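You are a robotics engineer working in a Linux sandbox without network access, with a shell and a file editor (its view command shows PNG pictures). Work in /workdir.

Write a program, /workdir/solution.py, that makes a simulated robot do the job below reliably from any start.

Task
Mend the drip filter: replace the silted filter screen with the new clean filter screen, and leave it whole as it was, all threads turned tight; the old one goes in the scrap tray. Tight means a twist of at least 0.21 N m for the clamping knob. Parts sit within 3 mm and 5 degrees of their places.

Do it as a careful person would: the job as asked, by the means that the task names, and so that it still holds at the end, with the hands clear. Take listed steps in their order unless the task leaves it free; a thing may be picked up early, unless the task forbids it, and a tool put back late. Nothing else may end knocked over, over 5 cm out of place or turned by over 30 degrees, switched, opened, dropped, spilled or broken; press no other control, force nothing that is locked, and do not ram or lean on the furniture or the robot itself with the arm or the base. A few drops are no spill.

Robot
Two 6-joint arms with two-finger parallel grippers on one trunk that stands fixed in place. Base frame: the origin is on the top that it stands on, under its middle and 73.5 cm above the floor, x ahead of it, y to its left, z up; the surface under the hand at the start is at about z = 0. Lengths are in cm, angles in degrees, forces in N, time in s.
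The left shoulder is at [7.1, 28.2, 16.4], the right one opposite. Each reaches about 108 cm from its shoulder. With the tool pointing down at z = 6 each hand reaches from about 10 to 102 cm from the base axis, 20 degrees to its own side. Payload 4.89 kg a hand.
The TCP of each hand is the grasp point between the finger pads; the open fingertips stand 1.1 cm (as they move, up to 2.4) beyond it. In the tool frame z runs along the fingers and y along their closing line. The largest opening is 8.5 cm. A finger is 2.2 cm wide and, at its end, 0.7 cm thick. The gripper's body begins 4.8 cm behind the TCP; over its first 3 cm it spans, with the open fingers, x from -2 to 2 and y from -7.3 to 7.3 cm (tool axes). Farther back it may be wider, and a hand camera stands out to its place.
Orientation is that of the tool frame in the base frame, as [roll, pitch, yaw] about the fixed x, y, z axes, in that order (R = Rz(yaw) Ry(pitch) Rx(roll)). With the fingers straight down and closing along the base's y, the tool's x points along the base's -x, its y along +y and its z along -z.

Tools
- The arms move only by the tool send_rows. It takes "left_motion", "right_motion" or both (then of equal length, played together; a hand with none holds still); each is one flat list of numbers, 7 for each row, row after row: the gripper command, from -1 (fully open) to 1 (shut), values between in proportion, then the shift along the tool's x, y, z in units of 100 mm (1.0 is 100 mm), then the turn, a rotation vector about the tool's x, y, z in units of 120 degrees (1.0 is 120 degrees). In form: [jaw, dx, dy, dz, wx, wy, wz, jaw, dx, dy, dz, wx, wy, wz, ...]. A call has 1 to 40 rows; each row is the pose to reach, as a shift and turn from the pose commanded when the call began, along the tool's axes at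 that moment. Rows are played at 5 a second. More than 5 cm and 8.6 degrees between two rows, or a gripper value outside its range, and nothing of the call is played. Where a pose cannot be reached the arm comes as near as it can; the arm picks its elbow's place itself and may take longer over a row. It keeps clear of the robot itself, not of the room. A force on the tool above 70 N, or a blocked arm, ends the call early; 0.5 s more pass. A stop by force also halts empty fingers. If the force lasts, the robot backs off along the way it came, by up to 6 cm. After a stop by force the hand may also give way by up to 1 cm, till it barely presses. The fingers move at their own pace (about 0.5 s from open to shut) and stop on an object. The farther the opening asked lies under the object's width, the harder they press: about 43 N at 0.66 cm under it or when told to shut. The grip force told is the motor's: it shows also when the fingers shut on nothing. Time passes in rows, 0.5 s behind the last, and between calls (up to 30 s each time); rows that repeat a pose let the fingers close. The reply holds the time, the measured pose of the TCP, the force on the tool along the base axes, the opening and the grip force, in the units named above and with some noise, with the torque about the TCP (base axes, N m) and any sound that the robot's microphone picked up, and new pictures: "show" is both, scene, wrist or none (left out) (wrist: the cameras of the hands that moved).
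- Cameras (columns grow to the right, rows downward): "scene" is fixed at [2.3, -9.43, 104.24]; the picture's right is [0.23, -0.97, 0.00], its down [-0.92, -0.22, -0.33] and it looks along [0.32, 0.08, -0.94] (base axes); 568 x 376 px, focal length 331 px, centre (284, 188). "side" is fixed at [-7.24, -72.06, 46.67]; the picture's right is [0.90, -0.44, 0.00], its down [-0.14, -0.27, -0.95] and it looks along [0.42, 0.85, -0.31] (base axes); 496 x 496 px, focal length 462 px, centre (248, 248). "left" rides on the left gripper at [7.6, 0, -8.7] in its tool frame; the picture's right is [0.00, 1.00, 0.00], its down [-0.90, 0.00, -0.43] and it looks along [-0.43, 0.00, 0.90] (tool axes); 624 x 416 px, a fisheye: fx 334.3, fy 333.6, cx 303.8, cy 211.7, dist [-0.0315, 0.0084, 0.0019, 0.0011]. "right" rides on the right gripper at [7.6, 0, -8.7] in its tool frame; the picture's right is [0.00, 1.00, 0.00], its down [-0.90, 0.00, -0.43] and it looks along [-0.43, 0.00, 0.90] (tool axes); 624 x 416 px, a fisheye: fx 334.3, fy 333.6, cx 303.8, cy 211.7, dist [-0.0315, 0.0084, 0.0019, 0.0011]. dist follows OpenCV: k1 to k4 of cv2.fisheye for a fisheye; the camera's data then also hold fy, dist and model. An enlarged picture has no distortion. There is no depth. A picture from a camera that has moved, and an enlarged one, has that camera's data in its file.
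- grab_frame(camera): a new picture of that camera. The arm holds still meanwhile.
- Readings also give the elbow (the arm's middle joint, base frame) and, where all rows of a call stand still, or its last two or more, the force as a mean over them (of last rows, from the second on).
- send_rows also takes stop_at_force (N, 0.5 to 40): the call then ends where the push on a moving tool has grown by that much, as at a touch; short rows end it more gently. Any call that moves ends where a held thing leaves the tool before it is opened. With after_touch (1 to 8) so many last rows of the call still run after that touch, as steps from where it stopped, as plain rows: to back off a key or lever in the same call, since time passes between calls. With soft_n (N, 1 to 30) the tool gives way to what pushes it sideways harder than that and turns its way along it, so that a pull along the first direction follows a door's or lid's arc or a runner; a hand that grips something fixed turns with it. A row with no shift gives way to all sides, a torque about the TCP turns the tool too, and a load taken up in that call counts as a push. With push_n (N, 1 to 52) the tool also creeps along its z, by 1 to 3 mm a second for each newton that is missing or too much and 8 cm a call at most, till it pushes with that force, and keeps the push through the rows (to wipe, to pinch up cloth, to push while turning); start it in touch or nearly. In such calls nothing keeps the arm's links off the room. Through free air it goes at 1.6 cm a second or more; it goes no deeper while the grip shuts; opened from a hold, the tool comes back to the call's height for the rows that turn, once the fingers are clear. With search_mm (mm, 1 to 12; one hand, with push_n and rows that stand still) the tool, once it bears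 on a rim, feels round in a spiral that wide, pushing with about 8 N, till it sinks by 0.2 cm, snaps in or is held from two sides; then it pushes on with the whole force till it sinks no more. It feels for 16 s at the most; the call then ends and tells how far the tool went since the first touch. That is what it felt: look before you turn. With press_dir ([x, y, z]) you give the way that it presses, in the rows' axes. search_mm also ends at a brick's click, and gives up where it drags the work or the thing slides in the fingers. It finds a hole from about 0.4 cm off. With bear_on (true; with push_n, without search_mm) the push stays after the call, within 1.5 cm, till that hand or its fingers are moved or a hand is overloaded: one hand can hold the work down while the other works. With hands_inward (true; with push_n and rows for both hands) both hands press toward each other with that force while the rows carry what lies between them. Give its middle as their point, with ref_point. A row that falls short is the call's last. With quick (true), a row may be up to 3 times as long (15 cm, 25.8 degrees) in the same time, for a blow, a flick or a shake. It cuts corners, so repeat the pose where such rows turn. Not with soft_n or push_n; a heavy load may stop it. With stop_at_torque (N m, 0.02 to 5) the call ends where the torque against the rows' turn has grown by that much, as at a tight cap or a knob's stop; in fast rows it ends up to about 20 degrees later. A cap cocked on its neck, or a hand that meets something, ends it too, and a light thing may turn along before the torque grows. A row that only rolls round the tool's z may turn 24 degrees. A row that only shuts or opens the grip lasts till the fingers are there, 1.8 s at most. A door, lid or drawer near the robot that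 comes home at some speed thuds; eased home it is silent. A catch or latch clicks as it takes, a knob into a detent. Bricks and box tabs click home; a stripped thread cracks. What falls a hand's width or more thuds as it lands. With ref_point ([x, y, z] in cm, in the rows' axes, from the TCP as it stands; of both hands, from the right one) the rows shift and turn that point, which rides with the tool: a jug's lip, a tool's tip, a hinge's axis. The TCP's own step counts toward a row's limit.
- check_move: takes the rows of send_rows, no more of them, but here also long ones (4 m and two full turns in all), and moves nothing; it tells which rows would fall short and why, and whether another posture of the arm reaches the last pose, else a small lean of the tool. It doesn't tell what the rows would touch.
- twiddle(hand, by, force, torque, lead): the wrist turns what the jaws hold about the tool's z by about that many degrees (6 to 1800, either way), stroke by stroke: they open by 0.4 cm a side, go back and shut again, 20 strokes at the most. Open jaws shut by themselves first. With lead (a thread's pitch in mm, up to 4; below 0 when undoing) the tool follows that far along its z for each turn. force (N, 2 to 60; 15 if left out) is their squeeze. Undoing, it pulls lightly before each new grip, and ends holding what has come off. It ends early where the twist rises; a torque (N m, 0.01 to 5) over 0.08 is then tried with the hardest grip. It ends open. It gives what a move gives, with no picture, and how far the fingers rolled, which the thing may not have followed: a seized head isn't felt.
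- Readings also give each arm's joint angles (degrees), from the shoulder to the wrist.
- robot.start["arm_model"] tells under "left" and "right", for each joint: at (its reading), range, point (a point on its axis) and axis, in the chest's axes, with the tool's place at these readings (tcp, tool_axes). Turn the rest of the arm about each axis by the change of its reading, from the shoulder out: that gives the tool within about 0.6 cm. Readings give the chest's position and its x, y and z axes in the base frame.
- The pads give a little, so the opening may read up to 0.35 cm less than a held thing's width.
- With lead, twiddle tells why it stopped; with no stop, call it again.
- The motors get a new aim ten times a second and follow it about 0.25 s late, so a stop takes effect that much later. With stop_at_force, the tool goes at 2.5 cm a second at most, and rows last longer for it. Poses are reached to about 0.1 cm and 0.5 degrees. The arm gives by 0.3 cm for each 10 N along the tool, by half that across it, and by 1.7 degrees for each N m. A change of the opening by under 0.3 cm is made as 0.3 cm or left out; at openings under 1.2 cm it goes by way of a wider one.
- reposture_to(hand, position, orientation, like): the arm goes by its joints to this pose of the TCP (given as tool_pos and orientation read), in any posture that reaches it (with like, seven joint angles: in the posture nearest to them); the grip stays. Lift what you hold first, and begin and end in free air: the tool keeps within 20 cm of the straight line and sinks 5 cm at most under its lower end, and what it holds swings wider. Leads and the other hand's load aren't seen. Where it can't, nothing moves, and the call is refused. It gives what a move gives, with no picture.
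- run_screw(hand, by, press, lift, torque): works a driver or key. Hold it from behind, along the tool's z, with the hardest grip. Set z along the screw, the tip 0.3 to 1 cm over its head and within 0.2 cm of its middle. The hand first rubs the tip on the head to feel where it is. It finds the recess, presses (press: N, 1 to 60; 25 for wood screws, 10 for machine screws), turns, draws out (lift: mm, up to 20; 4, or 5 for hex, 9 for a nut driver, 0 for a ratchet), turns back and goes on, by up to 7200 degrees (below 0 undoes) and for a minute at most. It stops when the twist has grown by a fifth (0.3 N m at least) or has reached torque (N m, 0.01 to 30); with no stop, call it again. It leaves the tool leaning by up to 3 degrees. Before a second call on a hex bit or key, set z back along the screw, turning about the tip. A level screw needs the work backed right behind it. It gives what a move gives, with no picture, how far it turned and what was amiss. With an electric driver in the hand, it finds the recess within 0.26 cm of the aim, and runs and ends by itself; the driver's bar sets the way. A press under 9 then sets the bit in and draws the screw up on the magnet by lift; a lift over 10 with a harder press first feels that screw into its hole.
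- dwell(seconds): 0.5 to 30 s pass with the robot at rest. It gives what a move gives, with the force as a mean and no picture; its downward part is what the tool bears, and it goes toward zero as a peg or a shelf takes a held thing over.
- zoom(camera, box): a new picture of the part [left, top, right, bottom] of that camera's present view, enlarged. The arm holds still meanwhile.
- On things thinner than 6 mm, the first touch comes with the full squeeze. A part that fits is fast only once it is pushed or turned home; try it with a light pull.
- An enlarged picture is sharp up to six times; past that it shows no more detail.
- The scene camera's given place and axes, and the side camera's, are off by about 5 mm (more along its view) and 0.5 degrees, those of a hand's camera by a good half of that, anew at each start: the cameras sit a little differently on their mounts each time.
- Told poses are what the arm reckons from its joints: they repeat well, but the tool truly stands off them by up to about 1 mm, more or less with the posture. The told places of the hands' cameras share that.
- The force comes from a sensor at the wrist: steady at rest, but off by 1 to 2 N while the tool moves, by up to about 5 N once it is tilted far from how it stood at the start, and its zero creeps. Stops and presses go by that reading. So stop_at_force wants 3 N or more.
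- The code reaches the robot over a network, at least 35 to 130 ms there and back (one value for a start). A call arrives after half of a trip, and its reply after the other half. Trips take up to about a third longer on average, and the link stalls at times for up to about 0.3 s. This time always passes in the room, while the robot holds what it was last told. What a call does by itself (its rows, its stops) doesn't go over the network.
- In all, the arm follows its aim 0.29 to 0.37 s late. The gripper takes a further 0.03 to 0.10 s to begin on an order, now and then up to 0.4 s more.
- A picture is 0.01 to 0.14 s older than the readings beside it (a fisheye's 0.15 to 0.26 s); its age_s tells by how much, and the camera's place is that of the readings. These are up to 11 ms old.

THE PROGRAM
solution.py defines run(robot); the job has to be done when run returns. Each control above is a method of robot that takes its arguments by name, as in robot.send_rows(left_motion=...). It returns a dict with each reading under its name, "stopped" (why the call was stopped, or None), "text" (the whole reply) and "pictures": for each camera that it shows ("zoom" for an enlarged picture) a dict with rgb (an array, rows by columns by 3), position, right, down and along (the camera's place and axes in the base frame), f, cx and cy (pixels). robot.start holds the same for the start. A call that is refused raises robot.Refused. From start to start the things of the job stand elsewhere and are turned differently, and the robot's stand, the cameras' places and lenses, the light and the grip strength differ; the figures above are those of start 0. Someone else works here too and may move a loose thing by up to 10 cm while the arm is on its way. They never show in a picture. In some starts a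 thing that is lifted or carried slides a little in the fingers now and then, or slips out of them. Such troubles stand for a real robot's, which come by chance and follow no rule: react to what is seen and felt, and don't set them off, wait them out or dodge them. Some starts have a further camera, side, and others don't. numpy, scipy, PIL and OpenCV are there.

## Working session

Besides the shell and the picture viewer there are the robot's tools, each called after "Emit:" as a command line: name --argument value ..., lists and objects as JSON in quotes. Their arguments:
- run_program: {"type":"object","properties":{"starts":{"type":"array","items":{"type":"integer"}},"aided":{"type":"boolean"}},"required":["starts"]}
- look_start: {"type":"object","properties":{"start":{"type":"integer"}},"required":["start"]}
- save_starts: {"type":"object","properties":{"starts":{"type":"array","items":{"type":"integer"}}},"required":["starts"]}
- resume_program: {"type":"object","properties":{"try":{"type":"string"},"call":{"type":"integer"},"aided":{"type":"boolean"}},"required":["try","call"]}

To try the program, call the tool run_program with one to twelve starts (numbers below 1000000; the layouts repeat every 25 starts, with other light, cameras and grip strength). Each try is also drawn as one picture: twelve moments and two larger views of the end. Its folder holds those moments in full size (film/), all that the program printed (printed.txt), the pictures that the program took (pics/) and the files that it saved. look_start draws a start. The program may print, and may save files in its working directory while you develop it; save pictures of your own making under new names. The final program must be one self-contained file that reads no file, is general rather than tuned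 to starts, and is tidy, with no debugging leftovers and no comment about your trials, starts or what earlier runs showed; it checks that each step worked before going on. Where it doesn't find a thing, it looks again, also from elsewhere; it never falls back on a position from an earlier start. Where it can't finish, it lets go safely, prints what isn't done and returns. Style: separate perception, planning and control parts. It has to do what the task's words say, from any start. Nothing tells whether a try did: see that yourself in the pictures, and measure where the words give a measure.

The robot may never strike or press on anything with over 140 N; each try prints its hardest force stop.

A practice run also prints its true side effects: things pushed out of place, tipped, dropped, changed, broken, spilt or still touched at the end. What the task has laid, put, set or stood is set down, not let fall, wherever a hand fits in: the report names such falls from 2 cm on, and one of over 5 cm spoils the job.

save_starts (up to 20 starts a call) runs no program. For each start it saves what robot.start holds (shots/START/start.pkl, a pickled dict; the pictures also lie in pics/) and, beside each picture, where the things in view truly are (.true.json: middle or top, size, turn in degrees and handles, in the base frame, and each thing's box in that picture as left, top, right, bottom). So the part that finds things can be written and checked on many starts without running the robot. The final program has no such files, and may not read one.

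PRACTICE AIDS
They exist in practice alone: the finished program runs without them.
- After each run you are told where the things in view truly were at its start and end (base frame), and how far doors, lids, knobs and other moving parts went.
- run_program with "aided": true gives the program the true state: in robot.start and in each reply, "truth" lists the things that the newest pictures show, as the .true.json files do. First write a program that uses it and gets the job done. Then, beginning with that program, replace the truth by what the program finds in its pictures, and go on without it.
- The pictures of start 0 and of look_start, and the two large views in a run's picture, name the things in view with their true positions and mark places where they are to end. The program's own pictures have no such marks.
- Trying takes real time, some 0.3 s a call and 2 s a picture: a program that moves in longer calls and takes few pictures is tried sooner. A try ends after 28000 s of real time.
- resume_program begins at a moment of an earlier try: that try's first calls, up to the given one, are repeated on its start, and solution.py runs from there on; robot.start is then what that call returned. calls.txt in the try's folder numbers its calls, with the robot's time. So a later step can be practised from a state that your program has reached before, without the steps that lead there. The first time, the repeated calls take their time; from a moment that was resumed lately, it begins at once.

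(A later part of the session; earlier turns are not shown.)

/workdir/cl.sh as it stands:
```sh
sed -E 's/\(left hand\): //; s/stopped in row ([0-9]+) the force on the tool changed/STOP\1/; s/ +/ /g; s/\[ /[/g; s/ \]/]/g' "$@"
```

```bash
cd /workdir; bash cl.sh runs/010_start2/log.txt | cut -c1-170
```

```text
 9.6 Done: clear the other arm away.
 12.8 find_leaflet [52.69 0.5 0.]
 12.8 find_plan #1 (array([27.71, 12.16, 0.]), 123)
 12.8 find_plan #1 (array([39.65, -20.6 , 0.]), 90)
 12.8 sightings #1 clean screen 0.88[28.3 -15. 4.9] 0.88[28.3 -15. 4.9] 0.37[32.5 5.8 5.4]
 12.8 Done: find the things.
 19.6 fit_near #2 clamping knob 0.87 [28.04 12.06 17.5] tilt 0.0 err [-0.26 0.16 0.] true tilt 0
 22.7 fit_near #3 clamping knob 0.91 [28.13 12.06 17.5] tilt 0.0 err [-0.17 0.16 0.] true tilt 0
 24.6 fit_near #4 clamping knob 0.90 [28.19 12.02 17.5] tilt 0.0 err [-0.11 0.12 0.] true tilt 0
 27.5 fit_near #5 clamping knob 0.85 [28.25 11.96 17.5] tilt 0.0 err [-0.05 0.06 0.] true tilt 0
 30.5 fit_near #6 clamping knob 0.82 [28.2 11.9 17.5] tilt 0.0 err [-0.1 0. 0.] true tilt 0
 35.9 fit_near #7 clamping knob 0.73 [28.34 11.89 17.5] tilt 0.0 err [0.04 -0.01 0.] true tilt 0
 44.4 fit_near #8 clamping knob 0.76 [28.22 11.89 17.5] tilt 0.0 err [-0.08 -0.01 0.] true tilt 0
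 49.9 fit_near #9 clamping knob 0.80 [28.24 11.89 17.5] tilt 0.0 err [-0.06 -0.01 0.] true tilt 0
 49.9 solve_mount [-0.12 0.08 -0.2] [-0.29 -0.12 -0.08] [28.23 11.88 18.3] err 0.011
 49.9 Done: calibrate the camera.
 49.9 unscrew
 51.5 fit_near #10 clamping knob 0.87 [28.17 11.87 17.6] tilt 0.3 err [-0.13 -0.03 0.1] true tilt 0
 54.2 fit_near #11 clamping knob 0.86 [28.17 11.89 17.56] tilt 0.3 err [-0.13 -0.01 0.06] true tilt 0
 58.1 fit_near #12 clamping knob 0.87 [28.18 11.88 17.57] tilt 0.4 err [-0.12 -0.02 0.07] true tilt 0
 63.0 shut_on w 3.25 F [0.8 -0.1 0.2]
 66.8 stroke [28.11 11.85 19.46] F [-2.1 -0.4 1.3] M [-0.02 0.04 0.]
 73.5 shut_on w 3.28 F [-1.7 -2.8 3.]
 77.2 stroke [28.26 11.69 19.61] F [1. -7.2 1.4] M [-0.02 -0.13 -0.03]
 84.6 shut_on w 3.28 F [-0.4 -4.2 0.1]
 88.3 stroke [28.26 11.68 19.67] F [2.3 -7.7 -0.3] M [-0.18 -0.15 -0.03]
 94.8 shut_on w 3.28 F [-0.5 -4.7 0.4]
 98.5 stroke [28.23 11.69 19.8] F [2.5 -6.7 -0.2] M [0.06 -0.24 -0.02]
 99.7 stop: stopped in row 3 the force on the too [28.23, 11.69, 19.8] [-0.5, -3.7, 0.3] [0.04, 0.06, 0.01] 3.19
 107.9 shut_on w 3.25 F [1.5 -11.6 0.8]
 111.6 stroke [28.2 11.79 19.9] F [1.3 -12.4 0.2] M [-0.15 -0.12 -0.03]
 113.0 stop: stopped in row 4 the force on the too [28.16, 11.8, 19.9] [-0.4, -7.0, -1.9] [0.1, -0.03, 0.0] 3.19
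 121.6 shut_on w 3.28 F [1.7 -10.9 0.]
 125.3 stroke [28.48 12.04 20.09] F [12.5 -7.3 2.6] M [-0.09 -0.05 -0.05]
 126.5 stop: stopped in row 3 the force on the too [28.5, 12.05, 20.06] [4.6, -0.1, -2.2] [-0.02, 0.0, -0.02] 3.19
 134.8 shut_on w 3.28 F [-1.3 12.5 2.]
 138.6 stroke [27.77 12.05 20.14] F [-6.2 6.2 4.1] M [0.08 0.17 -0.02]
 139.9 stop: stopped in row 3 the force on the too [27.77, 12.03, 20.15] [-1.7, 4.2, 0.9] [0.1, 0.1, 0.01] 3.16
 147.8 shut_on w 3.25 F [0.3 -0.1 0.]
 151.7 stroke [28.29 11.68 20.1] F [-3.6 0.3 0.3] M [0.03 0.08 0.]
 161.9 is_bare_board [40.24 22.15 0.9] True
 161.9 stand_at
 161.9 fit_held #14 clamping knob 0.80 moved [0.05 -0.04 0.01] swing 1.0 tilt 0.4 err [-0.11 0.01 0.02] true tilt 1
 167.6 fit_held #15 clamping knob 0.78 moved [0.01 -0.03 -0.01] swing 0.1 tilt 0.4 err [-0.15 -0.01 0.06] true tilt 1
 175.2 stop: stopped in row 12 the force on the to [40.31, 22.23, 3.45] [0.5, -0.1, 1.1] [-0.01, 0.09, 0.0] 3.19
 178.6 Done: take off the clamping knob.
 178.6 take housing
 184.0 fit_near #16 housing 0.71 [28.06 11.77 11.49] tilt 0.1 err [-0.04 -0.03 -0.11] true tilt 0
 186.7 fit_near #17 housing 0.71 [28.08 11.78 11.47] tilt 0.1 err [-0.02 -0.02 -0.13] true tilt 0
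 192.7 fit_near #18 housing 0.62 [28.06 11.76 11.49] tilt 0.1 err [-0.04 -0.04 -0.11] true tilt 0
 197.4 shut_on w 5.60 F [0.6 -0.1 0.4]
 207.7 is_bare_board [32.18 32.11 0.9] True
 207.7 stand_at
 207.7 fit_held #20 housing 0.74 moved [0.01 0. -0.03] swing 0.1 tilt 0.1 err [-0.06 -0.04 -0.] true tilt 0
 211.7 fit_held #21 housing 0.64 moved [0.01 -0.02 0.01] swing 0.1 tilt 0.2 err [-0.05 0.06 -0.08] true tilt 0
 216.5 stop: stopped in row 12 the force on the to [32.14, 32.18, 9.07] [0.6, -0.4, 0.8] [0.06, 0.03, 0.02] 5.6
 219.5 Done: take off the housing.
 219.5 take pressure cone
 225.3 fit_near #22 pressure cone 0.87 [27.99 11.77 15.16] tilt 0.1 err [-0.11 -0.03 -0.04] true tilt 0
 228.0 fit_near #23 pressure cone 0.84 [28. 11.75 15.16] tilt 0.0 err [-0.1 -0.05 -0.04] true tilt 0
 232.8 fit_near #24 pressure cone 0.87 [28.01 11.76 15.19] tilt 0.1 err [-0.09 -0.04 -0.01] true tilt 0
 234.3 shut_on w 3.28 F [0.5 -0.3 1.1]
 243.1 is_bare_board [20.4 -3.96 0.9] True
 243.1 stand_at
 243.1 fit_held #26 pressure cone 0.88 moved [-0.03 -0.09 0.01] swing 0.1 tilt 0.1 err [-0.1 -0.08 -0.03] true tilt 0
 247.1 fit_held #27 pressure cone 0.83 moved [0. 0.03 -0.02] swing 0.1 tilt 0.1 err [-0.09 -0.03 -0.] true tilt 0
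 251.9 stop: stopped in row 13 the force on the to [20.42, -4.0, 3.34] [0.3, -0.5, 1.7] [0.03, 0.04, 0.02] 3.28
 256.2 Done: take off the pressure cone.
 256.2 take silted screen
 260.6 fit_near #28 silted screen 0.82 [28.04 11.78 10.36] tilt 0.1 err [-0.06 -0.02 -0.04] true tilt 0
 263.1 fit_near #29 silted screen 0.82 [28.02 11.78 10.38] tilt 0.1 err [-0.08 -0.02 -0.02] true tilt 0
 269.3 fit_near #30 silted screen 0.65 [28.05 11.76 10.37] tilt 0.1 err [-0.05 -0.04 -0.03] true tilt 0
 270.8 shut_on w 3.48 F [0.3 -0.4 1.5]
 283.1 find_plan #31 (array([39.92, -21.28, 0.]), 90)
 283.1 stand_at
 283.1 fit_held #32 silted screen 0.74 moved [0. -0.03 -0.] swing 0.2 tilt 0.2 err [-0.04 -0.03 -0.1] true tilt 0
 287.4 fit_held #33 silted screen 0.64 moved [-0.01 -0.01 -0.04] swing 0.1 tilt 0.2 err [-0.03 -0.05 0.] true tilt 0
 292.1 stop: stopped in row 12 the force on the to [39.93, -21.25, 8.76] [0.4, -0.3, 1.4] [0.04, 0.06, 0.01] 3.48
 296.4 fit_near #34 silted screen 0.84 [39.96 -21.25 5.23] tilt 0.1 err [-0.04 -0.05 -0.07] true tilt 0
 296.4 Done: put the silted screen in the scrap tray.
 296.4 take clean screen
 299.5 fit_near #35 clean screen 0.94 [28.67 -15.24 4.81] tilt 0.1 err [-0.03 -0.04 -0.09] true tilt 0
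 303.6 fit_near #36 clean screen 0.94 [28.65 -15.24 4.87] tilt 0.1 err [-0.05 -0.04 -0.03] true tilt 0
 308.1 fit_near #37 clean screen 0.90 [28.65 -15.26 4.87] tilt 0.1 err [-0.05 -0.06 -0.03] true tilt 0
 309.6 shut_on w 3.51 F [0.7 -0.4 1.1]
 311.9 put_on_rod
 315.3 fit_near #38 rod 0.83 [28.08 11.79 12.15] tilt 0.0 err [-0.02 -0.01 2.75] true tilt 0
 315.3 fit_held #39 clean screen 0.82 moved [-0.03 -0.01 0.03] swing 0.1 tilt 0.1 err [-0.05 -0.05 0.01] true tilt 0
 320.9 fit_held #40 clean screen 0.81 moved [0.02 -0.02 -0.03] swing 0.1 tilt 0.1 err [-0.07 0. -0.04] true tilt 0
 330.0 stop: stopped in row 33 the force on the to [28.05, 11.76, 13.93] [0.4, -0.6, 1.3] [0.09, 0.04, 0.0] 3.51
 330.0 lower_to True underside [28.07 11.74 6.39] rod [28.08 11.79] F [0.4 -0.6 1.3]
 333.9 fit_near #41 clean screen 0.88 [28.06 11.75 10.36] tilt 0.1 err [-0.04 -0.05 -0.04] true tilt 0
 333.9 Done: fit the clean screen.
 333.9 take pressure cone
 337.3 fit_near #42 pressure cone 0.94 [20.47 -3.99 1.64] tilt 0.1 err [-0.03 0.01 -0.06] true tilt 0
 342.8 fit_near #43 pressure cone 0.88 [20.44 -4.03 1.64] tilt 0.1 err [-0.06 -0.03 -0.06] true tilt 0
 349.2 fit_near #44 pressure cone 0.83 [20.45 -4.02 1.64] tilt 0.1 err [-0.05 -0.02 -0.06] true tilt 0
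 351.4 shut_on w 3.25 F [0.7 -0.4 1.3]
 353.7 put_on_rod
 356.9 fit_near #45 rod 0.90 [28.07 11.76 12.15] tilt 0.0 err [-0.03 -0.04 2.75] true tilt 0
 356.9 fit_held #46 pressure cone 0.85 moved [0.02 -0.07 0.02] swing 0.3 tilt 0.3 err [-0.05 -0.06 -0.07] true tilt 0
 359.9 fit_held #47 pressure cone 0.84 moved [-0. -0.02 -0.01] swing 0.2 tilt 0.2 err [-0.12 -0.09 -0.02] true tilt 0
 364.9 stop: stopped in row 13 the force on the to [28.12, 11.82, 16.86] [0.7, -0.1, 2.2] [0.01, 0.07, 0.0] 3.25
 364.9 lower_to True underside [28.1 11.78 14.36] rod [28.07 11.76] F [0.7 -0.1 2.2]
 368.6 fit_near #48 pressure cone 0.83 [28.13 11.79 15.18] tilt 0.2 err [-0.07 -0.01 -0.02] true tilt 0
 368.6 Done: fit the pressure cone.
 368.6 take housing
 372.1 fit_near #49 housing 0.87 [32.18 32.17 5.97] tilt 0.1 err [-0.12 0.07 -0.13] true tilt 0
 375.5 fit_near #50 housing 0.87 [32.19 32.17 5.99] tilt 0.1 err [-0.11 0.07 -0.11] true tilt 0
 380.8 fit_near #51 housing 0.78 [32.2 32.18 6.] tilt 0.1 err [-0.1 0.08 -0.1] true tilt 0
 382.9 shut_on w 5.60 F [0.2 0.2 1.2]
 385.3 put_on_rod
 388.5 fit_near #52 rod 0.84 [28.07 11.77 12.15] tilt 0.0 err [-0.03 -0.03 2.75] true tilt 0
 388.5 fit_held #53 housing 0.78 moved [0.01 -0.09 0.01] swing 0.0 tilt 0.1 err [-0.04 0.02 -0.09] true tilt 0
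 391.4 fit_held #54 housing 0.70 moved [0.02 0.01 -0.] swing 0.1 tilt 0.1 err [-0.12 -0.02 -0.03] true tilt 0
 400.5 stop: stopped in row 33 the force on the to [28.19, 11.74, 14.55] [0.6, -0.3, 1.7] [0.02, 0.03, 0.02] 5.6
 400.5 lower_to True underside [28.14 11.71 6.35] rod [28.07 11.77] F [0.6 -0.3 1.7]
 404.4 fit_near #55 housing 0.76 [28.13 11.76 11.5] tilt 0.4 err [-0.07 -0.04 -0.1] true tilt 0
 404.4 Done: fit the housing.
 404.4 take clamping knob
 407.6 fit_near #56 clamping knob 0.91 [40.23 22.24 1.93] tilt 0.8 err [-0.17 0.04 0.23] true tilt 0
 411.5 fit_near #57 clamping knob 0.84 [40.26 22.23 1.77] tilt 0.8 err [-0.14 0.03 0.07] true tilt 0
 415.4 fit_near #58 clamping knob 0.86 [40.24 22.22 1.72] tilt 0.3 err [-0.16 0.02 0.02] true tilt 0
 417.8 shut_on w 3.16 F [0.7 -0.7 0.8]
 422.7 fit_near #59 rod 0.90 [28.04 11.78 12.15] tilt 0.0 err [-0.06 -0.02 2.75] true tilt 0
 422.7 start_thread
 427.2 fit_held #60 clamping knob 0.82 moved [-0.11 0.14 -0.03] swing 0.4 tilt 0.9 err [0.01 -0.03 0.1] true tilt 1
 431.8 fit_held #61 clamping knob 0.81 moved [-0. -0. -0.02] swing 0.1 tilt 0.2 err [-0.08 -0.08 0.07] true tilt 1
 438.0 stop: stopped in row 4 the force on the too [28.22, 11.74, 20.42] [1.0, -0.4, 1.1] [0.07, 0.12, 0.01] 3.16
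 438.0 fit_held #62 clamping knob 0.82 moved [-0. 0.01 -0.01] swing 0.1 tilt 0.2 err [-0.03 -0.12 0.06] true tilt 0
 438.0 lower_to False underside [28.07 11.78 17.86] rod [28.04 11.78] F [1. -0.4 1.1]
 438.0 While trying to screw the clamping knob tight: the clamping knob did not go onto the rod.
 445.7 fit_near #63 rod 0.89 [28.06 11.81 12.15] tilt 0.0 err [-0.14 0.01 2.75] true tilt 0
 445.7 start_thread
 452.8 fit_held #64 clamping knob 0.81 moved [0.01 0. 0.05] swing 0.3 tilt 1.1 err [0.02 -0.08 0.04] true tilt 1
 455.6 fit_held #65 clamping knob 0.82 moved [-0.01 -0.04 0.01] swing 0.1 tilt 0.1 err [0. -0.05 0.1] true tilt 0
 460.7 stop: stopped in row 5 the force on the too [28.29, 11.72, 20.13] [4.4, -1.4, 1.0] [0.02, 0.08, 0.0] 3.16
 460.7 lower_to True underside [28.16 11.78 17.51] rod [28.06 11.81] F [4.4 -1.4 1.]
 472.3 run_down
 484.4 fit_near #66 clamping knob 0.81 [27.89 11.55 18.23] tilt 0.2 err [-0.11 -0.15 0.13] true tilt 0
 489.2 fit_near #67 clamping knob 0.86 [27.88 11.65 18.22] tilt 0.3 err [-0.12 -0.05 0.12] true tilt 0
 494.4 fit_near #68 clamping knob 0.86 [27.88 11.65 18.2] tilt 0.4 err [-0.12 -0.05 0.1] true tilt 0
 498.8 shut_on w 3.39 F [4.5 1.4 0.9]
 502.5 stroke [27.89 11.63 19.85] F [0. -5.3 0.9] M [0.09 0.11 0.03]
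 503.8 stop: stopped in row 4 the force on the too [27.89, 11.63, 19.85] [0.5, -0.9, 0.9] [0.04, 0.09, 0.0] 3.39
 511.4 shut_on w 3.39 F [1.9 3.4 1.3]
 515.6 stroke [27.86 11.72 19.75] F [0.7 0.7 0.9] M [0.11 0.14 0.04]
 521.7 shut_on w 3.39 F [3.2 1.6 1.2]
 525.4 stroke [27.92 11.74 19.64] F [0.7 0.9 0.4] M [0.02 0.05 0.05]
 532.1 shut_on w 3.39 F [4.1 3. 2.4]
 535.8 stroke [27.95 11.69 19.62] F [3.7 -0.8 2.1] M [0.09 0.11 0.04]
 541.9 shut_on w 3.31 F [1.3 4. 0.6]
 545.6 stroke [27.91 11.71 19.43] F [1.1 1.1 0.6] M [0.11 0.11 0.03]
 551.7 shut_on w 3.19 F [4.9 1.9 1.]
 560.2 stroke [27.88 11.71 19.36] F [2.8 -1.1 0.4] M [0.23 0.24 0.02]
 566.9 shut_on w 3.19 F [4.1 -0.9 0.3]
 568.2 stop: stopped in row 3 the torque grew by t [27.94, 11.71, 19.35] [3.8, -1.6, 0.3] [0.15, 0.21, -0.14] 3.19
 568.2 stroke [27.94 11.71 19.35] F [3.8 -1.6 0.3] M [0.15 0.21 -0.14]
 570.9 mean_twist 3: -0.010 w 3.16 lag 0.3
 575.1 shut_on w 3.36 F [0.7 -1.6 0.3]
 576.5 stop: stopped in row 5 the torque grew by t [27.94, 11.72, 19.37] [1.1, -0.9, 0.2] [0.33, -0.03, -0.31] 3.16
 576.5 stroke [27.94 11.72 19.37] F [1.1 -0.9 0.2] M [0.33 -0.03 -0.31]
 579.2 mean_twist 3: -0.033 w 3.16 lag 0.5
 583.2 shut_on w 3.39 F [0.9 0.5 0.9]
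 584.1 stop: stopped in row 2 the torque grew by t [27.94, 11.71, 19.38] [1.1, -0.4, 0.1] [0.12, 0.03, -0.21] 3.36
 584.1 stroke [27.94 11.71 19.38] F [1.1 -0.4 0.1] M [0.12 0.03 -0.21]
 586.9 mean_twist 3: -0.087 w 3.36 lag 0.3
 590.2 shut_on w 3.36 F [0.2 -1.3 0.1]
 591.5 stop: stopped in row 3 the torque grew by t [27.94, 11.7, 19.4] [-0.4, -0.5, 0.8] [-0.13, -0.01, -0.23] 3.16
 591.5 stroke [27.94 11.7 19.4] F [-0.4 -0.5 0.8] M [-0.13 -0.01 -0.23]
 594.2 mean_twist 3: 0.030 w 3.16 lag 0.5
 598.1 shut_on w 3.39 F [0.7 -1.2 0.2]
 599.6 stop: stopped in row 3 the torque grew by t [27.95, 11.65, 19.4] [1.5, 0.0, 0.2] [-0.1, 0.42, -0.13] 3.16
 599.6 stroke [27.95 11.65 19.4] F [1.5 0. 0.2] M [-0.1 0.42 -0.13]
 602.3 mean_twist 3: -0.160 w 3.16 lag 0.4
 605.6 shut_on w 3.39 F [0.1 -0.2 0.7]
 606.5 stop: stopped in row 2 the torque grew by t [27.95, 11.65, 19.41] [0.0, -1.3, -0.1] [0.03, -0.02, -0.22] 3.36
 606.5 stroke [27.95 11.65 19.41] F [0. -1.3 -0.1] M [0.03 -0.02 -0.22]
 609.2 mean_twist 3: 0.043 w 3.36 lag 0.3
 609.2 While trying to screw the clamping knob tight: the clamping knob does not come down.
 609.2 take clamping knob
 617.6 fit_near #69 clamping knob 0.26 [28.93 11.65 18.57] tilt 3.2 err [1.13 0.05 -1.53] true tilt 0
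 617.6 sightings #70 clamping knob 0.41[46.4 -32.1 1.7] 0.25[38.2 9. 1.7] 0.24[36.1 11.7 1.7]
 627.4 fit_near #71 clamping knob 0.17 [46.37 -32.1 1.76] tilt 3.3 err [0.07 0.1 -18.24] true tilt 1
 633.5 sightings #72 clamping knob 0.27[42.6 6.1 1.7] 0.27[42.6 6. 1.7] 0.26[42.6 6.1 1.7]
 637.6 sightings #73 clamping knob 0.24[30.4 -9.9 1.7] 0.24[30.4 -9.9 1.7] 0.19[33.1 -14.3 1.7]
 641.5 stop: stopped in row 10 the held thing left [33.2, 28.0, 39.02] [0.7, -0.6, 0.2] [0.09, 0.08, -0.04] 0.0
 641.5 While trying to screw the clamping knob tight: the part slipped out of the fingers.
 642.8 take clamping knob
 642.8 sightings #74 clamping knob 0.37[33.6 32.4 1.7] 0.37[33.6 32.4 1.7] 0.25[33.1 31.7 1.7]
 647.3 sightings #75 clamping knob 0.49[28.9 42.6 1.7] 0.48[28.9 42.6 1.7] 0.48[28.9 42.6 1.7]
 655.1 fit_near #76 clamping knob 0.01 [28.02 41.96 1.7] tilt 0.0 err [-4.58 10.96 -15.8] true tilt 0
 659.3 fit_near #77 clamping knob 0.01 [28.05 40.9 1.7] tilt 0.0 err [-4.55 9.9 -15.8] true tilt 0
 664.5 sightings #78 clamping knob 0.28[34.7 50.3 1.7] 0.27[34.9 50.3 1.7] 0.26[35.5 51.8 1.7]
 670.3 sightings #79 clamping knob 0.37[33.6 32.3 1.7] 0.31[33.1 31.6 1.7] 0.26[32.6 32.5 1.7]
 670.3 While trying to screw the clamping knob tight: [47.3 -14. 42.9] is out of reach.
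 670.3 take clamping knob
 670.3 sightings #80 clamping knob 0.36[33.6 32.3 1.7] 0.29[33. 31.7 1.7] 0.26[32.6 32.5 1.7]
 675.6 sightings #81 clamping knob 0.48[28.9 42.6 1.7] 0.47[28.9 42.6 1.7] 0.54[50.1 -47.7 0.8]
 682.0 fit_near #82 clamping knob 0.00 [28.05 40.98 1.7] tilt 0.0 err [-4.55 9.98 -15.8] true tilt 0
 683.7 fit_near #83 clamping knob 0.01 [29.17 41.27 1.7] tilt 0.0 err [-3.43 10.27 -15.8] true tilt 0
 688.9 sightings #84 clamping knob 0.26[34.2 50.3 1.7] 0.26[34.9 50.2 1.7] 0.25[35.7 51.6 1.7]
 693.8 sightings #85 clamping knob 0.33[33.5 32.4 1.7] 0.33[33.1 31.6 1.7] 0.29[32.6 32.6 1.7]
 693.8 While trying to screw the clamping knob tight: [47.3 -14. 42.9] is out of reach.
 693.8 take clamping knob
 693.8 sightings #86 clamping knob 0.34[33.6 32.2 1.7] 0.32[33.1 31.6 1.7] 0.29[32.6 32.6 1.7]
 701.7 sightings #87 clamping knob 0.49[28.9 42.7 1.7] 0.49[28.9 42.7 1.7] 0.49[28.9 42.7 1.7]
 709.4 fit_near #88 clamping knob 0.01 [28.01 43.05 1.7] tilt 0.0 err [-4.59 12.05 -15.8] true tilt 0
 711.0 fit_near #89 clamping knob 0.00 [27.98 44.51 1.7] tilt 0.0 err [-4.62 13.51 -15.8] true tilt 0
 716.2 sightings #90 clamping knob 0.40[34.9 52.9 0.8] 0.27[34.4 50.3 1.7] 0.27[34. 50.3 1.7]
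 723.6 sightings #91 clamping knob 0.37[33.6 32.3 1.7] 0.37[33.6 32.3 1.7] 0.29[33.1 31.6 1.7]
 723.6 While trying to screw the clamping knob tight: [47.3 -14. 42.9] is out of reach.
 723.6 Not done: screw the clamping knob tight
```

```bash
cd /workdir && wc -l src/*.py dev/*.py && cat src/10_geometry.py src/20_vision.py
```

```text
  173 src/10_geometry.py
  217 src/20_vision.py
  184 src/30_things.py
  249 src/40_plan.py
  170 src/50_arm.py
  143 src/60_scout.py
  252 src/70_job.py
   79 src/80_run.py
   12 dev/col.py
   12 dev/devlog.py
   51 dev/dims.py
   29 dev/dims2.py
   43 dev/dims3.py
   97 dev/e1.py
   25 dev/e2.py
   18 dev/env.py
   70 dev/lib0.py
    4 dev/shapes0.py
    6 dev/show.py
   18 dev/t1.py
   29 dev/t2.py
    5 dev/t3.py
   14 dev/t4.py
   59 dev/trace.py
 1959 total
"""Replaces the screen of a drip filter.

The filter is a stack on a threaded rod: screen, pressure cone, housing, clamping knob.
The left arm takes the stack apart, lays the silted screen in the scrap tray, builds the
stack up again round the clean screen and tightens the knob. Lengths are in cm.
"""
import itertools
from dataclasses import dataclass, field, replace

import cv2
import numpy as np
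from scipy.optimize import least_squares
from scipy.spatial.transform import Rotation

# ======================================================================================
# Geometry, and what is known of the parts
# ======================================================================================

UP = np.array([0.0, 0.0, 1.0])


class Trouble(Exception):
    """A step that did not work."""


def unit(v):
    v = np.asarray(v, float)
    return v / np.maximum(np.linalg.norm(v, axis=-1, keepdims=True), 1e-9)


def rotation(degrees_vector):
    return Rotation.from_rotvec(np.asarray(degrees_vector, float), degrees=True).as_matrix()


def rotation_vector(matrix):
    return Rotation.from_matrix(matrix).as_rotvec(degrees=True)


def rotation_onto(a, b):
    """The least rotation that takes the direction a to the direction b."""
    normal = np.cross(a, b)
    if np.linalg.norm(normal) < 1e-9:
        return np.eye(3) if np.dot(a, b) > 0 else rotation(180 * unit(np.cross(a, [0.6, 0.8, 0.1])))
    return rotation(unit(normal) * angle_between(a, b))


def angle_between(a, b):
    return float(np.degrees(np.arccos(np.clip(np.dot(unit(a), unit(b)), -1, 1))))


def heading(degrees):
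    return np.array([np.cos(np.radians(degrees)), np.sin(np.radians(degrees)), 0.0])


def heading_of(v):
    return float(np.degrees(np.arctan2(v[1], v[0])))


def at_height(point, z):
    return np.array([point[0], point[1], z], float)


def level_distance(a, b):
    return float(np.hypot(a[0] - b[0], a[1] - b[1]))


@dataclass
class Pose:
    p: np.ndarray
    R: np.ndarray = field(default_factory=lambda: np.eye(3))

    def __matmul__(self, other):
        return Pose(self.p + self.R @ other.p, self.R @ other.R)

    def inverse(self):
        return Pose(-self.R.T @ self.p, self.R.T)

    def apply(self, points):
        return np.asarray(points, float) @ self.R.T + self.p

    def shifted(self, shift):
        return Pose(self.p + np.asarray(shift, float), self.R)

    def turned(self, matrix, about):
        return Pose(about + matrix @ (self.p - about), matrix @ self.R)

    def toward(self, other, share):
        turn = rotation_vector(self.R.T @ other.R)
        return Pose(self.p + share * (other.p - self.p), self.R @ rotation(share * turn))

    @property
    def axis(self):
        return self.R[:, 2]

    @property
    def tilt(self):
        return angle_between(self.axis, UP)


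@dataclass(eq=False)
class Shape:
    """A round part. Its frame stands at the middle of its underside, z along its axis."""
    name: str
    colour: str
    profile: tuple      # its outside, as (radius, height) from the bottom up
    rims: tuple         # circular edges that show in pictures, as (radius, height)
    bore: float = 0.0
    seat: float = 0.0   # height of its underside when it is in its place
    grip: float = 0.0   # how far over its underside the TCP holds it
    lobes: float = 0.0  # relative depth of six lobes round the outside

    @property
    def height(self):
        return self.profile[-1][1]

    @property
    def radius(self):
        return max(r for r, _ in self.profile)

    def middle(self, pose):
        return pose.apply([0, 0, self.height / 2])

    def top(self, pose):
        return pose.apply([0, 0, self.height])

    def posed(self, middle, axis, spin=0.0):
        R = rotation_onto(UP, unit(axis)) @ rotation(spin * UP)
        return Pose(np.asarray(middle, float) - R[:, 2] * self.height / 2, R)

    def ring(self, radius, height, angles):
        r = radius * (1 + self.lobes * np.cos(6 * angles) * (radius > self.radius / 1.5))
        return np.stack([r * np.cos(angles), r * np.sin(angles), np.full_like(angles, height)], axis=1)

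    def outline(self, count=24):
        angles = np.linspace(0, 2 * np.pi, count, endpoint=False)
        return np.concatenate([self.ring(r, h, angles) for r, h in self.profile])

    def edges(self, count=72):
        """Points on the rims, and the rims' directions there."""
        angles = (np.arange(count) + 0.5) * 2 * np.pi / count
        points = np.concatenate([self.ring(r, h, angles) for r, h in self.rims])
        ahead = np.concatenate([self.ring(r, h, angles + 0.01) for r, h in self.rims])
        return points, unit(ahead - points)

    def contains(self, points, skin=0.015):
        r, h = np.hypot(points[..., 0], points[..., 1]), points[..., 2]
        wall = np.interp(h, [h for _, h in self.profile], [r for r, _ in self.profile])
        if self.lobes:
            wall = wall * (1 + self.lobes * np.cos(6 * np.arctan2(points[..., 1], points[..., 0])))
        return (h > skin) & (h < self.height - skin) & (r < wall - skin) & (r > self.bore + skin)


KNOB = Shape("clamping knob", "orange", ((1.66, 0), (1.70, 0.38), (1.68, 1.48), (1.60, 1.6)),
             ((0.432, 1.6), (1.60, 1.6), (1.70, 0.38)), bore=0.432, seat=16.7, grip=2.55, lobes=0.107)
HOUSING = Shape("housing", "dark", ((2.796, 0), (2.812, 9.89), (2.408, 10.3)),
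                ((0.473, 10.3), (2.408, 10.3), (2.812, 9.89), (2.796, 0)), bore=0.473, seat=6.4, grip=8.2)
CONE = Shape("pressure cone", "yellow", ((1.703, 0), (1.703, 0.896), (1.102, 1.6)),
             ((0.463, 1.6), (1.102, 1.6), (1.703, 0.896), (1.703, 0)), bore=0.463, seat=14.4, grip=2.5)
CLEAN, SILTED = (Shape(name, colour, ((1.79, 0), (1.80, 7.94), (1.76, 8)),
                       ((0.459, 8), (1.80, 7.94), (1.794, 6.835), (1.79, 0)), bore=0.459, seat=6.4, grip=7.5)
                 for name, colour in (("clean screen", "blue"), ("silted screen", "brown")))
ROD = Shape("rod", "pale", ((0.39, 0), (0.39, 11.41), (0.30, 11.5)), ((0.30, 11.5), (0.39, 11.41)), seat=6.4)
CUP = Shape("cup of the filter head", "dark", ((3.4, 0), (3.4, 1.5)), ((3.4, 1.5), (2.95, 1.5)), bore=2.95, seat=6.4)
KNOB_BORE = replace(KNOB, rims=KNOB.rims[:1])

ROD_TIP = ROD.seat + ROD.height
PITCH = 0.125
BOARD_TOP, PLATE_TOP, TRAY_FLOOR, TRAY_RIM = 0.9, 1.4, 1.3, 3.4
PLATE_HALF, TRAY_HALF = np.array([10.5, 5.5]), np.array([6.5, 5.5])
PIPE_HEIGHT, PIPE_REACH, COLLAR_PLACE, COLLAR_RADIUS = 4.3, 11.4, 7.2, 1.7
LEAFLET_WIDTH = 42.0


# ======================================================================================
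# Perception: cameras and the fitting of shapes to edges
# ======================================================================================


FAINT_EDGE = 10.0
WOOD_RGB = np.array([205.0, 175.0, 113.0])
COLOURS = {  # ranges of hue, saturation and value, once the board's wood shows as WOOD_RGB
    "wood": [((31, 68), (0.17, 0.68), (0.35, 2))],
    "green": [((78, 170), (0.10, 0.6), (0.25, 2))],
    "blue": [((195, 245), (0.25, 2), (0.12, 2))],
    "red": [((-20, 12), (0.45, 2), (0.2, 2))],
    "orange": [((11, 30), (0.4, 2), (0.42, 2)), ((11, 41), (0.68, 2), (0.5, 2))],
    "yellow": [((43, 66), (0.7, 2), (0.3, 2))],
    "brown": [((5, 42), (0.3, 2), (-1, 0.42))],
    "dark": [((-90, 330), (-1, 0.12), (-1, 0.58)), ((-90, 70), (-1, 0.36), (-1, 0.5)), ((-90, 330), (-1, 2), (-1, 0.2))],
    "pale": [((-90, 330), (-1, 0.11), (0.45, 2)), ((-90, 70), (-1, 0.18), (0.45, 2)), ((180, 330), (-1, 0.22), (0.45, 2))],
}


def camera_pose(picture):
    axes = np.array([picture["right"], picture["down"], picture["along"]], float).T
    return Pose(np.array(picture["position"], float), Rotation.from_matrix(axes).as_matrix())


class View:
    """A picture with its camera. `mount` is the true camera's pose in the told one's frame."""

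    def __init__(self, picture, mount=None, gain=1.0):
        self.rgb, self.gain = picture["rgb"], gain
        self.told = camera_pose(picture)
        self.pose = self.told if mount is None else self.told @ mount
        self.focal = np.array([picture["f"], picture.get("fy", picture["f"])], float)
        self.centre = np.array([picture["cx"], picture["cy"]], float)
        self.dist = np.array(picture["dist"], float) if picture.get("model") == "fisheye" else None
        self.size = np.array(self.rgb.shape[1::-1])
        self.smooth = cv2.GaussianBlur(self.rgb.astype(np.float32), (0, 0), 1.0)
        self._tensors, self._colours = {}, {}

    def _bend(self, angle):
        return angle * (1 + sum(k * angle ** (2 * i + 2) for i, k in enumerate(self.dist)))

    def project(self, points, pose=None):
        pose = pose or self.pose
        q = (np.asarray(points, float) - pose.p) @ pose.R
        if self.dist is None:
            flat = q[..., :2] / np.maximum(q[..., 2:], 0.1)
        else:
            r = np.maximum(np.linalg.norm(q[..., :2], axis=-1, keepdims=True), 1e-9)
            flat = q[..., :2] / r * self._bend(np.minimum(np.arctan2(r, q[..., 2:]), 1.5))
        return self.centre + self.focal * flat

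    def rays(self, pixels):
        flat = (np.asarray(pixels, float) - self.centre) / self.focal
        r = np.maximum(np.linalg.norm(flat, axis=-1, keepdims=True), 1e-9)
        if self.dist is None:
            angle = np.arctan(r)
        else:
            table = np.linspace(0, 1.5, 600)
            angle = np.interp(r, self._bend(table), table)
        return np.concatenate([flat / r * np.sin(angle), np.cos(angle)], axis=-1) @ self.pose.R.T

    def on_level(self, pixels, z):
        rays = self.rays(pixels)
        return self.pose.p + rays * (z - self.pose.p[2]) / np.minimum(rays[..., 2:], -1e-3)

    def shows(self, pixels, margin=3):
        return np.all((pixels >= margin) & (pixels < self.size - margin), axis=-1)

    def scale_at(self, point):
        """Pixels per cm at a point."""
        return self.focal[0] / np.linalg.norm(point - self.pose.p)

    def edge_tensor(self, blur):
        """The direction of the colour gradient as (cos 2a, sin 2a), fading where it is faint."""
        if blur not in self._tensors:
            dx, dy = (cv2.Scharr(self.smooth, cv2.CV_32F, *order) / 32 for order in ((1, 0), (0, 1)))
            xx, yy, xy = (cv2.GaussianBlur((a * b).sum(axis=2), (0, 0), blur)
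                          for a, b in ((dx, dx), (dy, dy), (dx, dy)))
            self._tensors[blur] = np.dstack([xx - yy, 2 * xy]) / (xx + yy + FAINT_EDGE / blur)[..., None]
        return self._tensors[blur]

    def colour(self, name):
        """For each pixel, how well it matches a named colour, from 0 to 1."""
        if name not in self._colours:
            hsv = cv2.cvtColor((self.smooth * self.gain / 255).astype(np.float32), cv2.COLOR_RGB2HSV)
            hsv[..., 0] = (hsv[..., 0] + 60) % 360 - 60
            depths = [np.minimum(hsv - low, high - hsv) for low, high in np.transpose(COLOURS[name], (0, 2, 1))]
            matches = np.clip(0.5 + np.array(depths) / (5, 0.08, 0.1), 0, 1).prod(axis=-1)
            self._colours[name] = matches.max(axis=0).astype(np.float32)
        return self._colours[name]


def sample(image, pixels):
    pixels = np.asarray(pixels, np.float32)
    grid = pixels.reshape(len(pixels), -1, 2)
    values = cv2.remap(image, grid[..., 0], grid[..., 1], cv2.INTER_LINEAR, borderMode=cv2.BORDER_CONSTANT)
    return values.reshape(pixels.shape[:-1] + image.shape[2:])


def unhidden(points, eye, solids):
    """Which points the eye sees past the solids, given as (shape, pose)."""
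    steps = np.geomspace(0.05, 11.0, 28)
    along = points[:, None] + steps[None, :, None] * unit(eye - points)[:, None]
    seen = np.ones(len(points), bool)
    for shape, pose in solids:
        seen &= ~shape.contains(pose.inverse().apply(along)).any(axis=1)
    return seen


def seen_edges(view, shape, pose, others=()):
    """The shape's edge points that show in a view: in its frame, as pixels, and their normals."""
    local, directions = shape.edges()
    points = pose.apply(local)
    pixels = view.project(points)
    keep = view.shows(pixels) & unhidden(points, view.pose.p, [(shape, pose), *others])
    along = unit(view.project(pose.apply(local + 0.01 * directions)) - pixels)
    return local[keep], pixels[keep], np.stack([along[keep, 1], -along[keep, 0]], axis=1)


def edge_agreement(view, pixels, normals, blur):
    """For each pixel: near 1 on an edge that runs as expected, 0 on none, -1 on one across."""
    expected = np.stack([normals[:, 0] ** 2 - normals[:, 1] ** 2, 2 * normals[:, 0] * normals[:, 1]], axis=1)
    return (sample(view.edge_tensor(blur), pixels) * expected).sum(axis=-1)


def snap_to_edges(view, pixels, normals, reach):
    """The edges found along the normals, and how far to trust each."""
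    offsets = np.arange(-reach - 1, reach + 1.01, 0.5)
    colours = sample(view.smooth, pixels[:, None] + offsets[None, :, None] * normals[:, None])
    slope = np.linalg.norm(colours[:, 2:] - colours[:, :-2], axis=2)
    offsets = offsets[2:-2]
    before, here, after = slope[:, :-2], slope[:, 1:-1], slope[:, 2:]
    merit = np.sqrt(here) * np.exp(-0.5 * (offsets / reach) ** 2) * ((here > before) & (here >= after))
    pick = (np.arange(len(pixels)), merit.argmax(axis=1))
    bend = np.minimum(before[pick] - 2 * here[pick] + after[pick], -1e-6)
    offset = offsets[pick[1]] + 0.25 * np.clip((before[pick] - after[pick]) / bend, -1, 1)
    found = pixels + offset[:, None] * normals
    trust = np.minimum(here[pick] / 8, 1) * (merit[pick] > 0)
    return found, trust * np.clip(edge_agreement(view, found, normals, 1.0) * 2, 0, 1)


@dataclass
class Fit:
    pose: Pose
    score: float  # the share of the expected edges that lie where the pose puts them


def nudged(shape, pose, change):
    """The pose after a shift along the base's axes and a turn about the shape's own."""
    return pose.turned(rotation(pose.R @ change[3:]), shape.middle(pose)).shifted(change[:3])


def fit_score(views, shape, pose, others=()):
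    hits = []
    for view in views:
        _, pixels, normals = seen_edges(view, shape, pose, others)
        if len(pixels) < 30:
            return 0.0
        found, trust = snap_to_edges(view, pixels, normals, 4)
        slack = max(1.2, 0.025 * view.scale_at(shape.middle(pose)))
        hits.append(trust * np.exp(-0.5 * (np.linalg.norm(found - pixels, axis=1) / slack) ** 2))
    return float(np.concatenate(hits).mean())


def refine(views, shape, pose, freedom, others=(), reaches=(10, 6, 4, 3)):
    """Draws a pose onto the edges. `freedom` holds how far each of its six numbers may be off."""
    freedom = np.asarray(freedom, float)
    first, change = pose, np.zeros(6)
    for reach in reaches:
        terms = []
        for view in views:
            local, pixels, normals = seen_edges(view, shape, pose, others)
            if len(local) < 30:
                return Fit(pose, 0.0)
            terms.append((view, local, normals, *snap_to_edges(view, pixels, normals, reach)))

        def misfit(scaled):
            trial = nudged(shape, first, scaled * freedom)
            gaps = [((view.project(trial.apply(local)) - found) * normals).sum(axis=1) * trust
                    for view, local, normals, found, trust in terms]
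            gaps = np.concatenate(gaps) / (reach / 4)
            return np.concatenate([np.sign(gaps) * np.sqrt(np.log1p(gaps ** 2)), 2 * scaled])

        change = least_squares(misfit, change, max_nfev=8).x
        pose = nudged(shape, first, change * freedom)
    return Fit(pose, fit_score(views, shape, pose, others))


def slide_over(view, shape, pose, shifts, others=(), keep=2):
    """Tries the pose at many small shifts; returns the best distinct ones as (agreement, pose)."""
    local, _, normals = seen_edges(view, shape, pose, others)
    if len(local) < 30:
        return []
    moved = view.project(pose.apply(local)[None] + shifts[:, None])
    merit = edge_agreement(view, moved, normals, 3.0).mean(axis=1)
    best = []
    for _ in range(keep):
        i = int(merit.argmax())
        best.append((float(merit[i]), pose.shifted(shifts[i])))
        merit[np.linalg.norm(shifts - shifts[i], axis=1) < 0.25] = -1
    return best


def shift_grid(first, second, half, step):
    steps = np.arange(-half, half + step / 2, step)
    return np.array([a * np.asarray(first) + b * np.asarray(second) for a in steps for b in steps])


def best_fit(views, shape, guesses, shifts, freedom, others=(), tries=3):
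    """The best fit near any of the guesses."""
    starts = [start for guess in guesses for start in slide_over(views[0], shape, guess, shifts, others)]
    starts.sort(key=lambda start: -start[0])
    fits = [refine(views, shape, pose, freedom, others) for _, pose in starts[:tries]]
    return max(fits, key=lambda fit: fit.score, default=Fit(guesses[0], 0.0))
```

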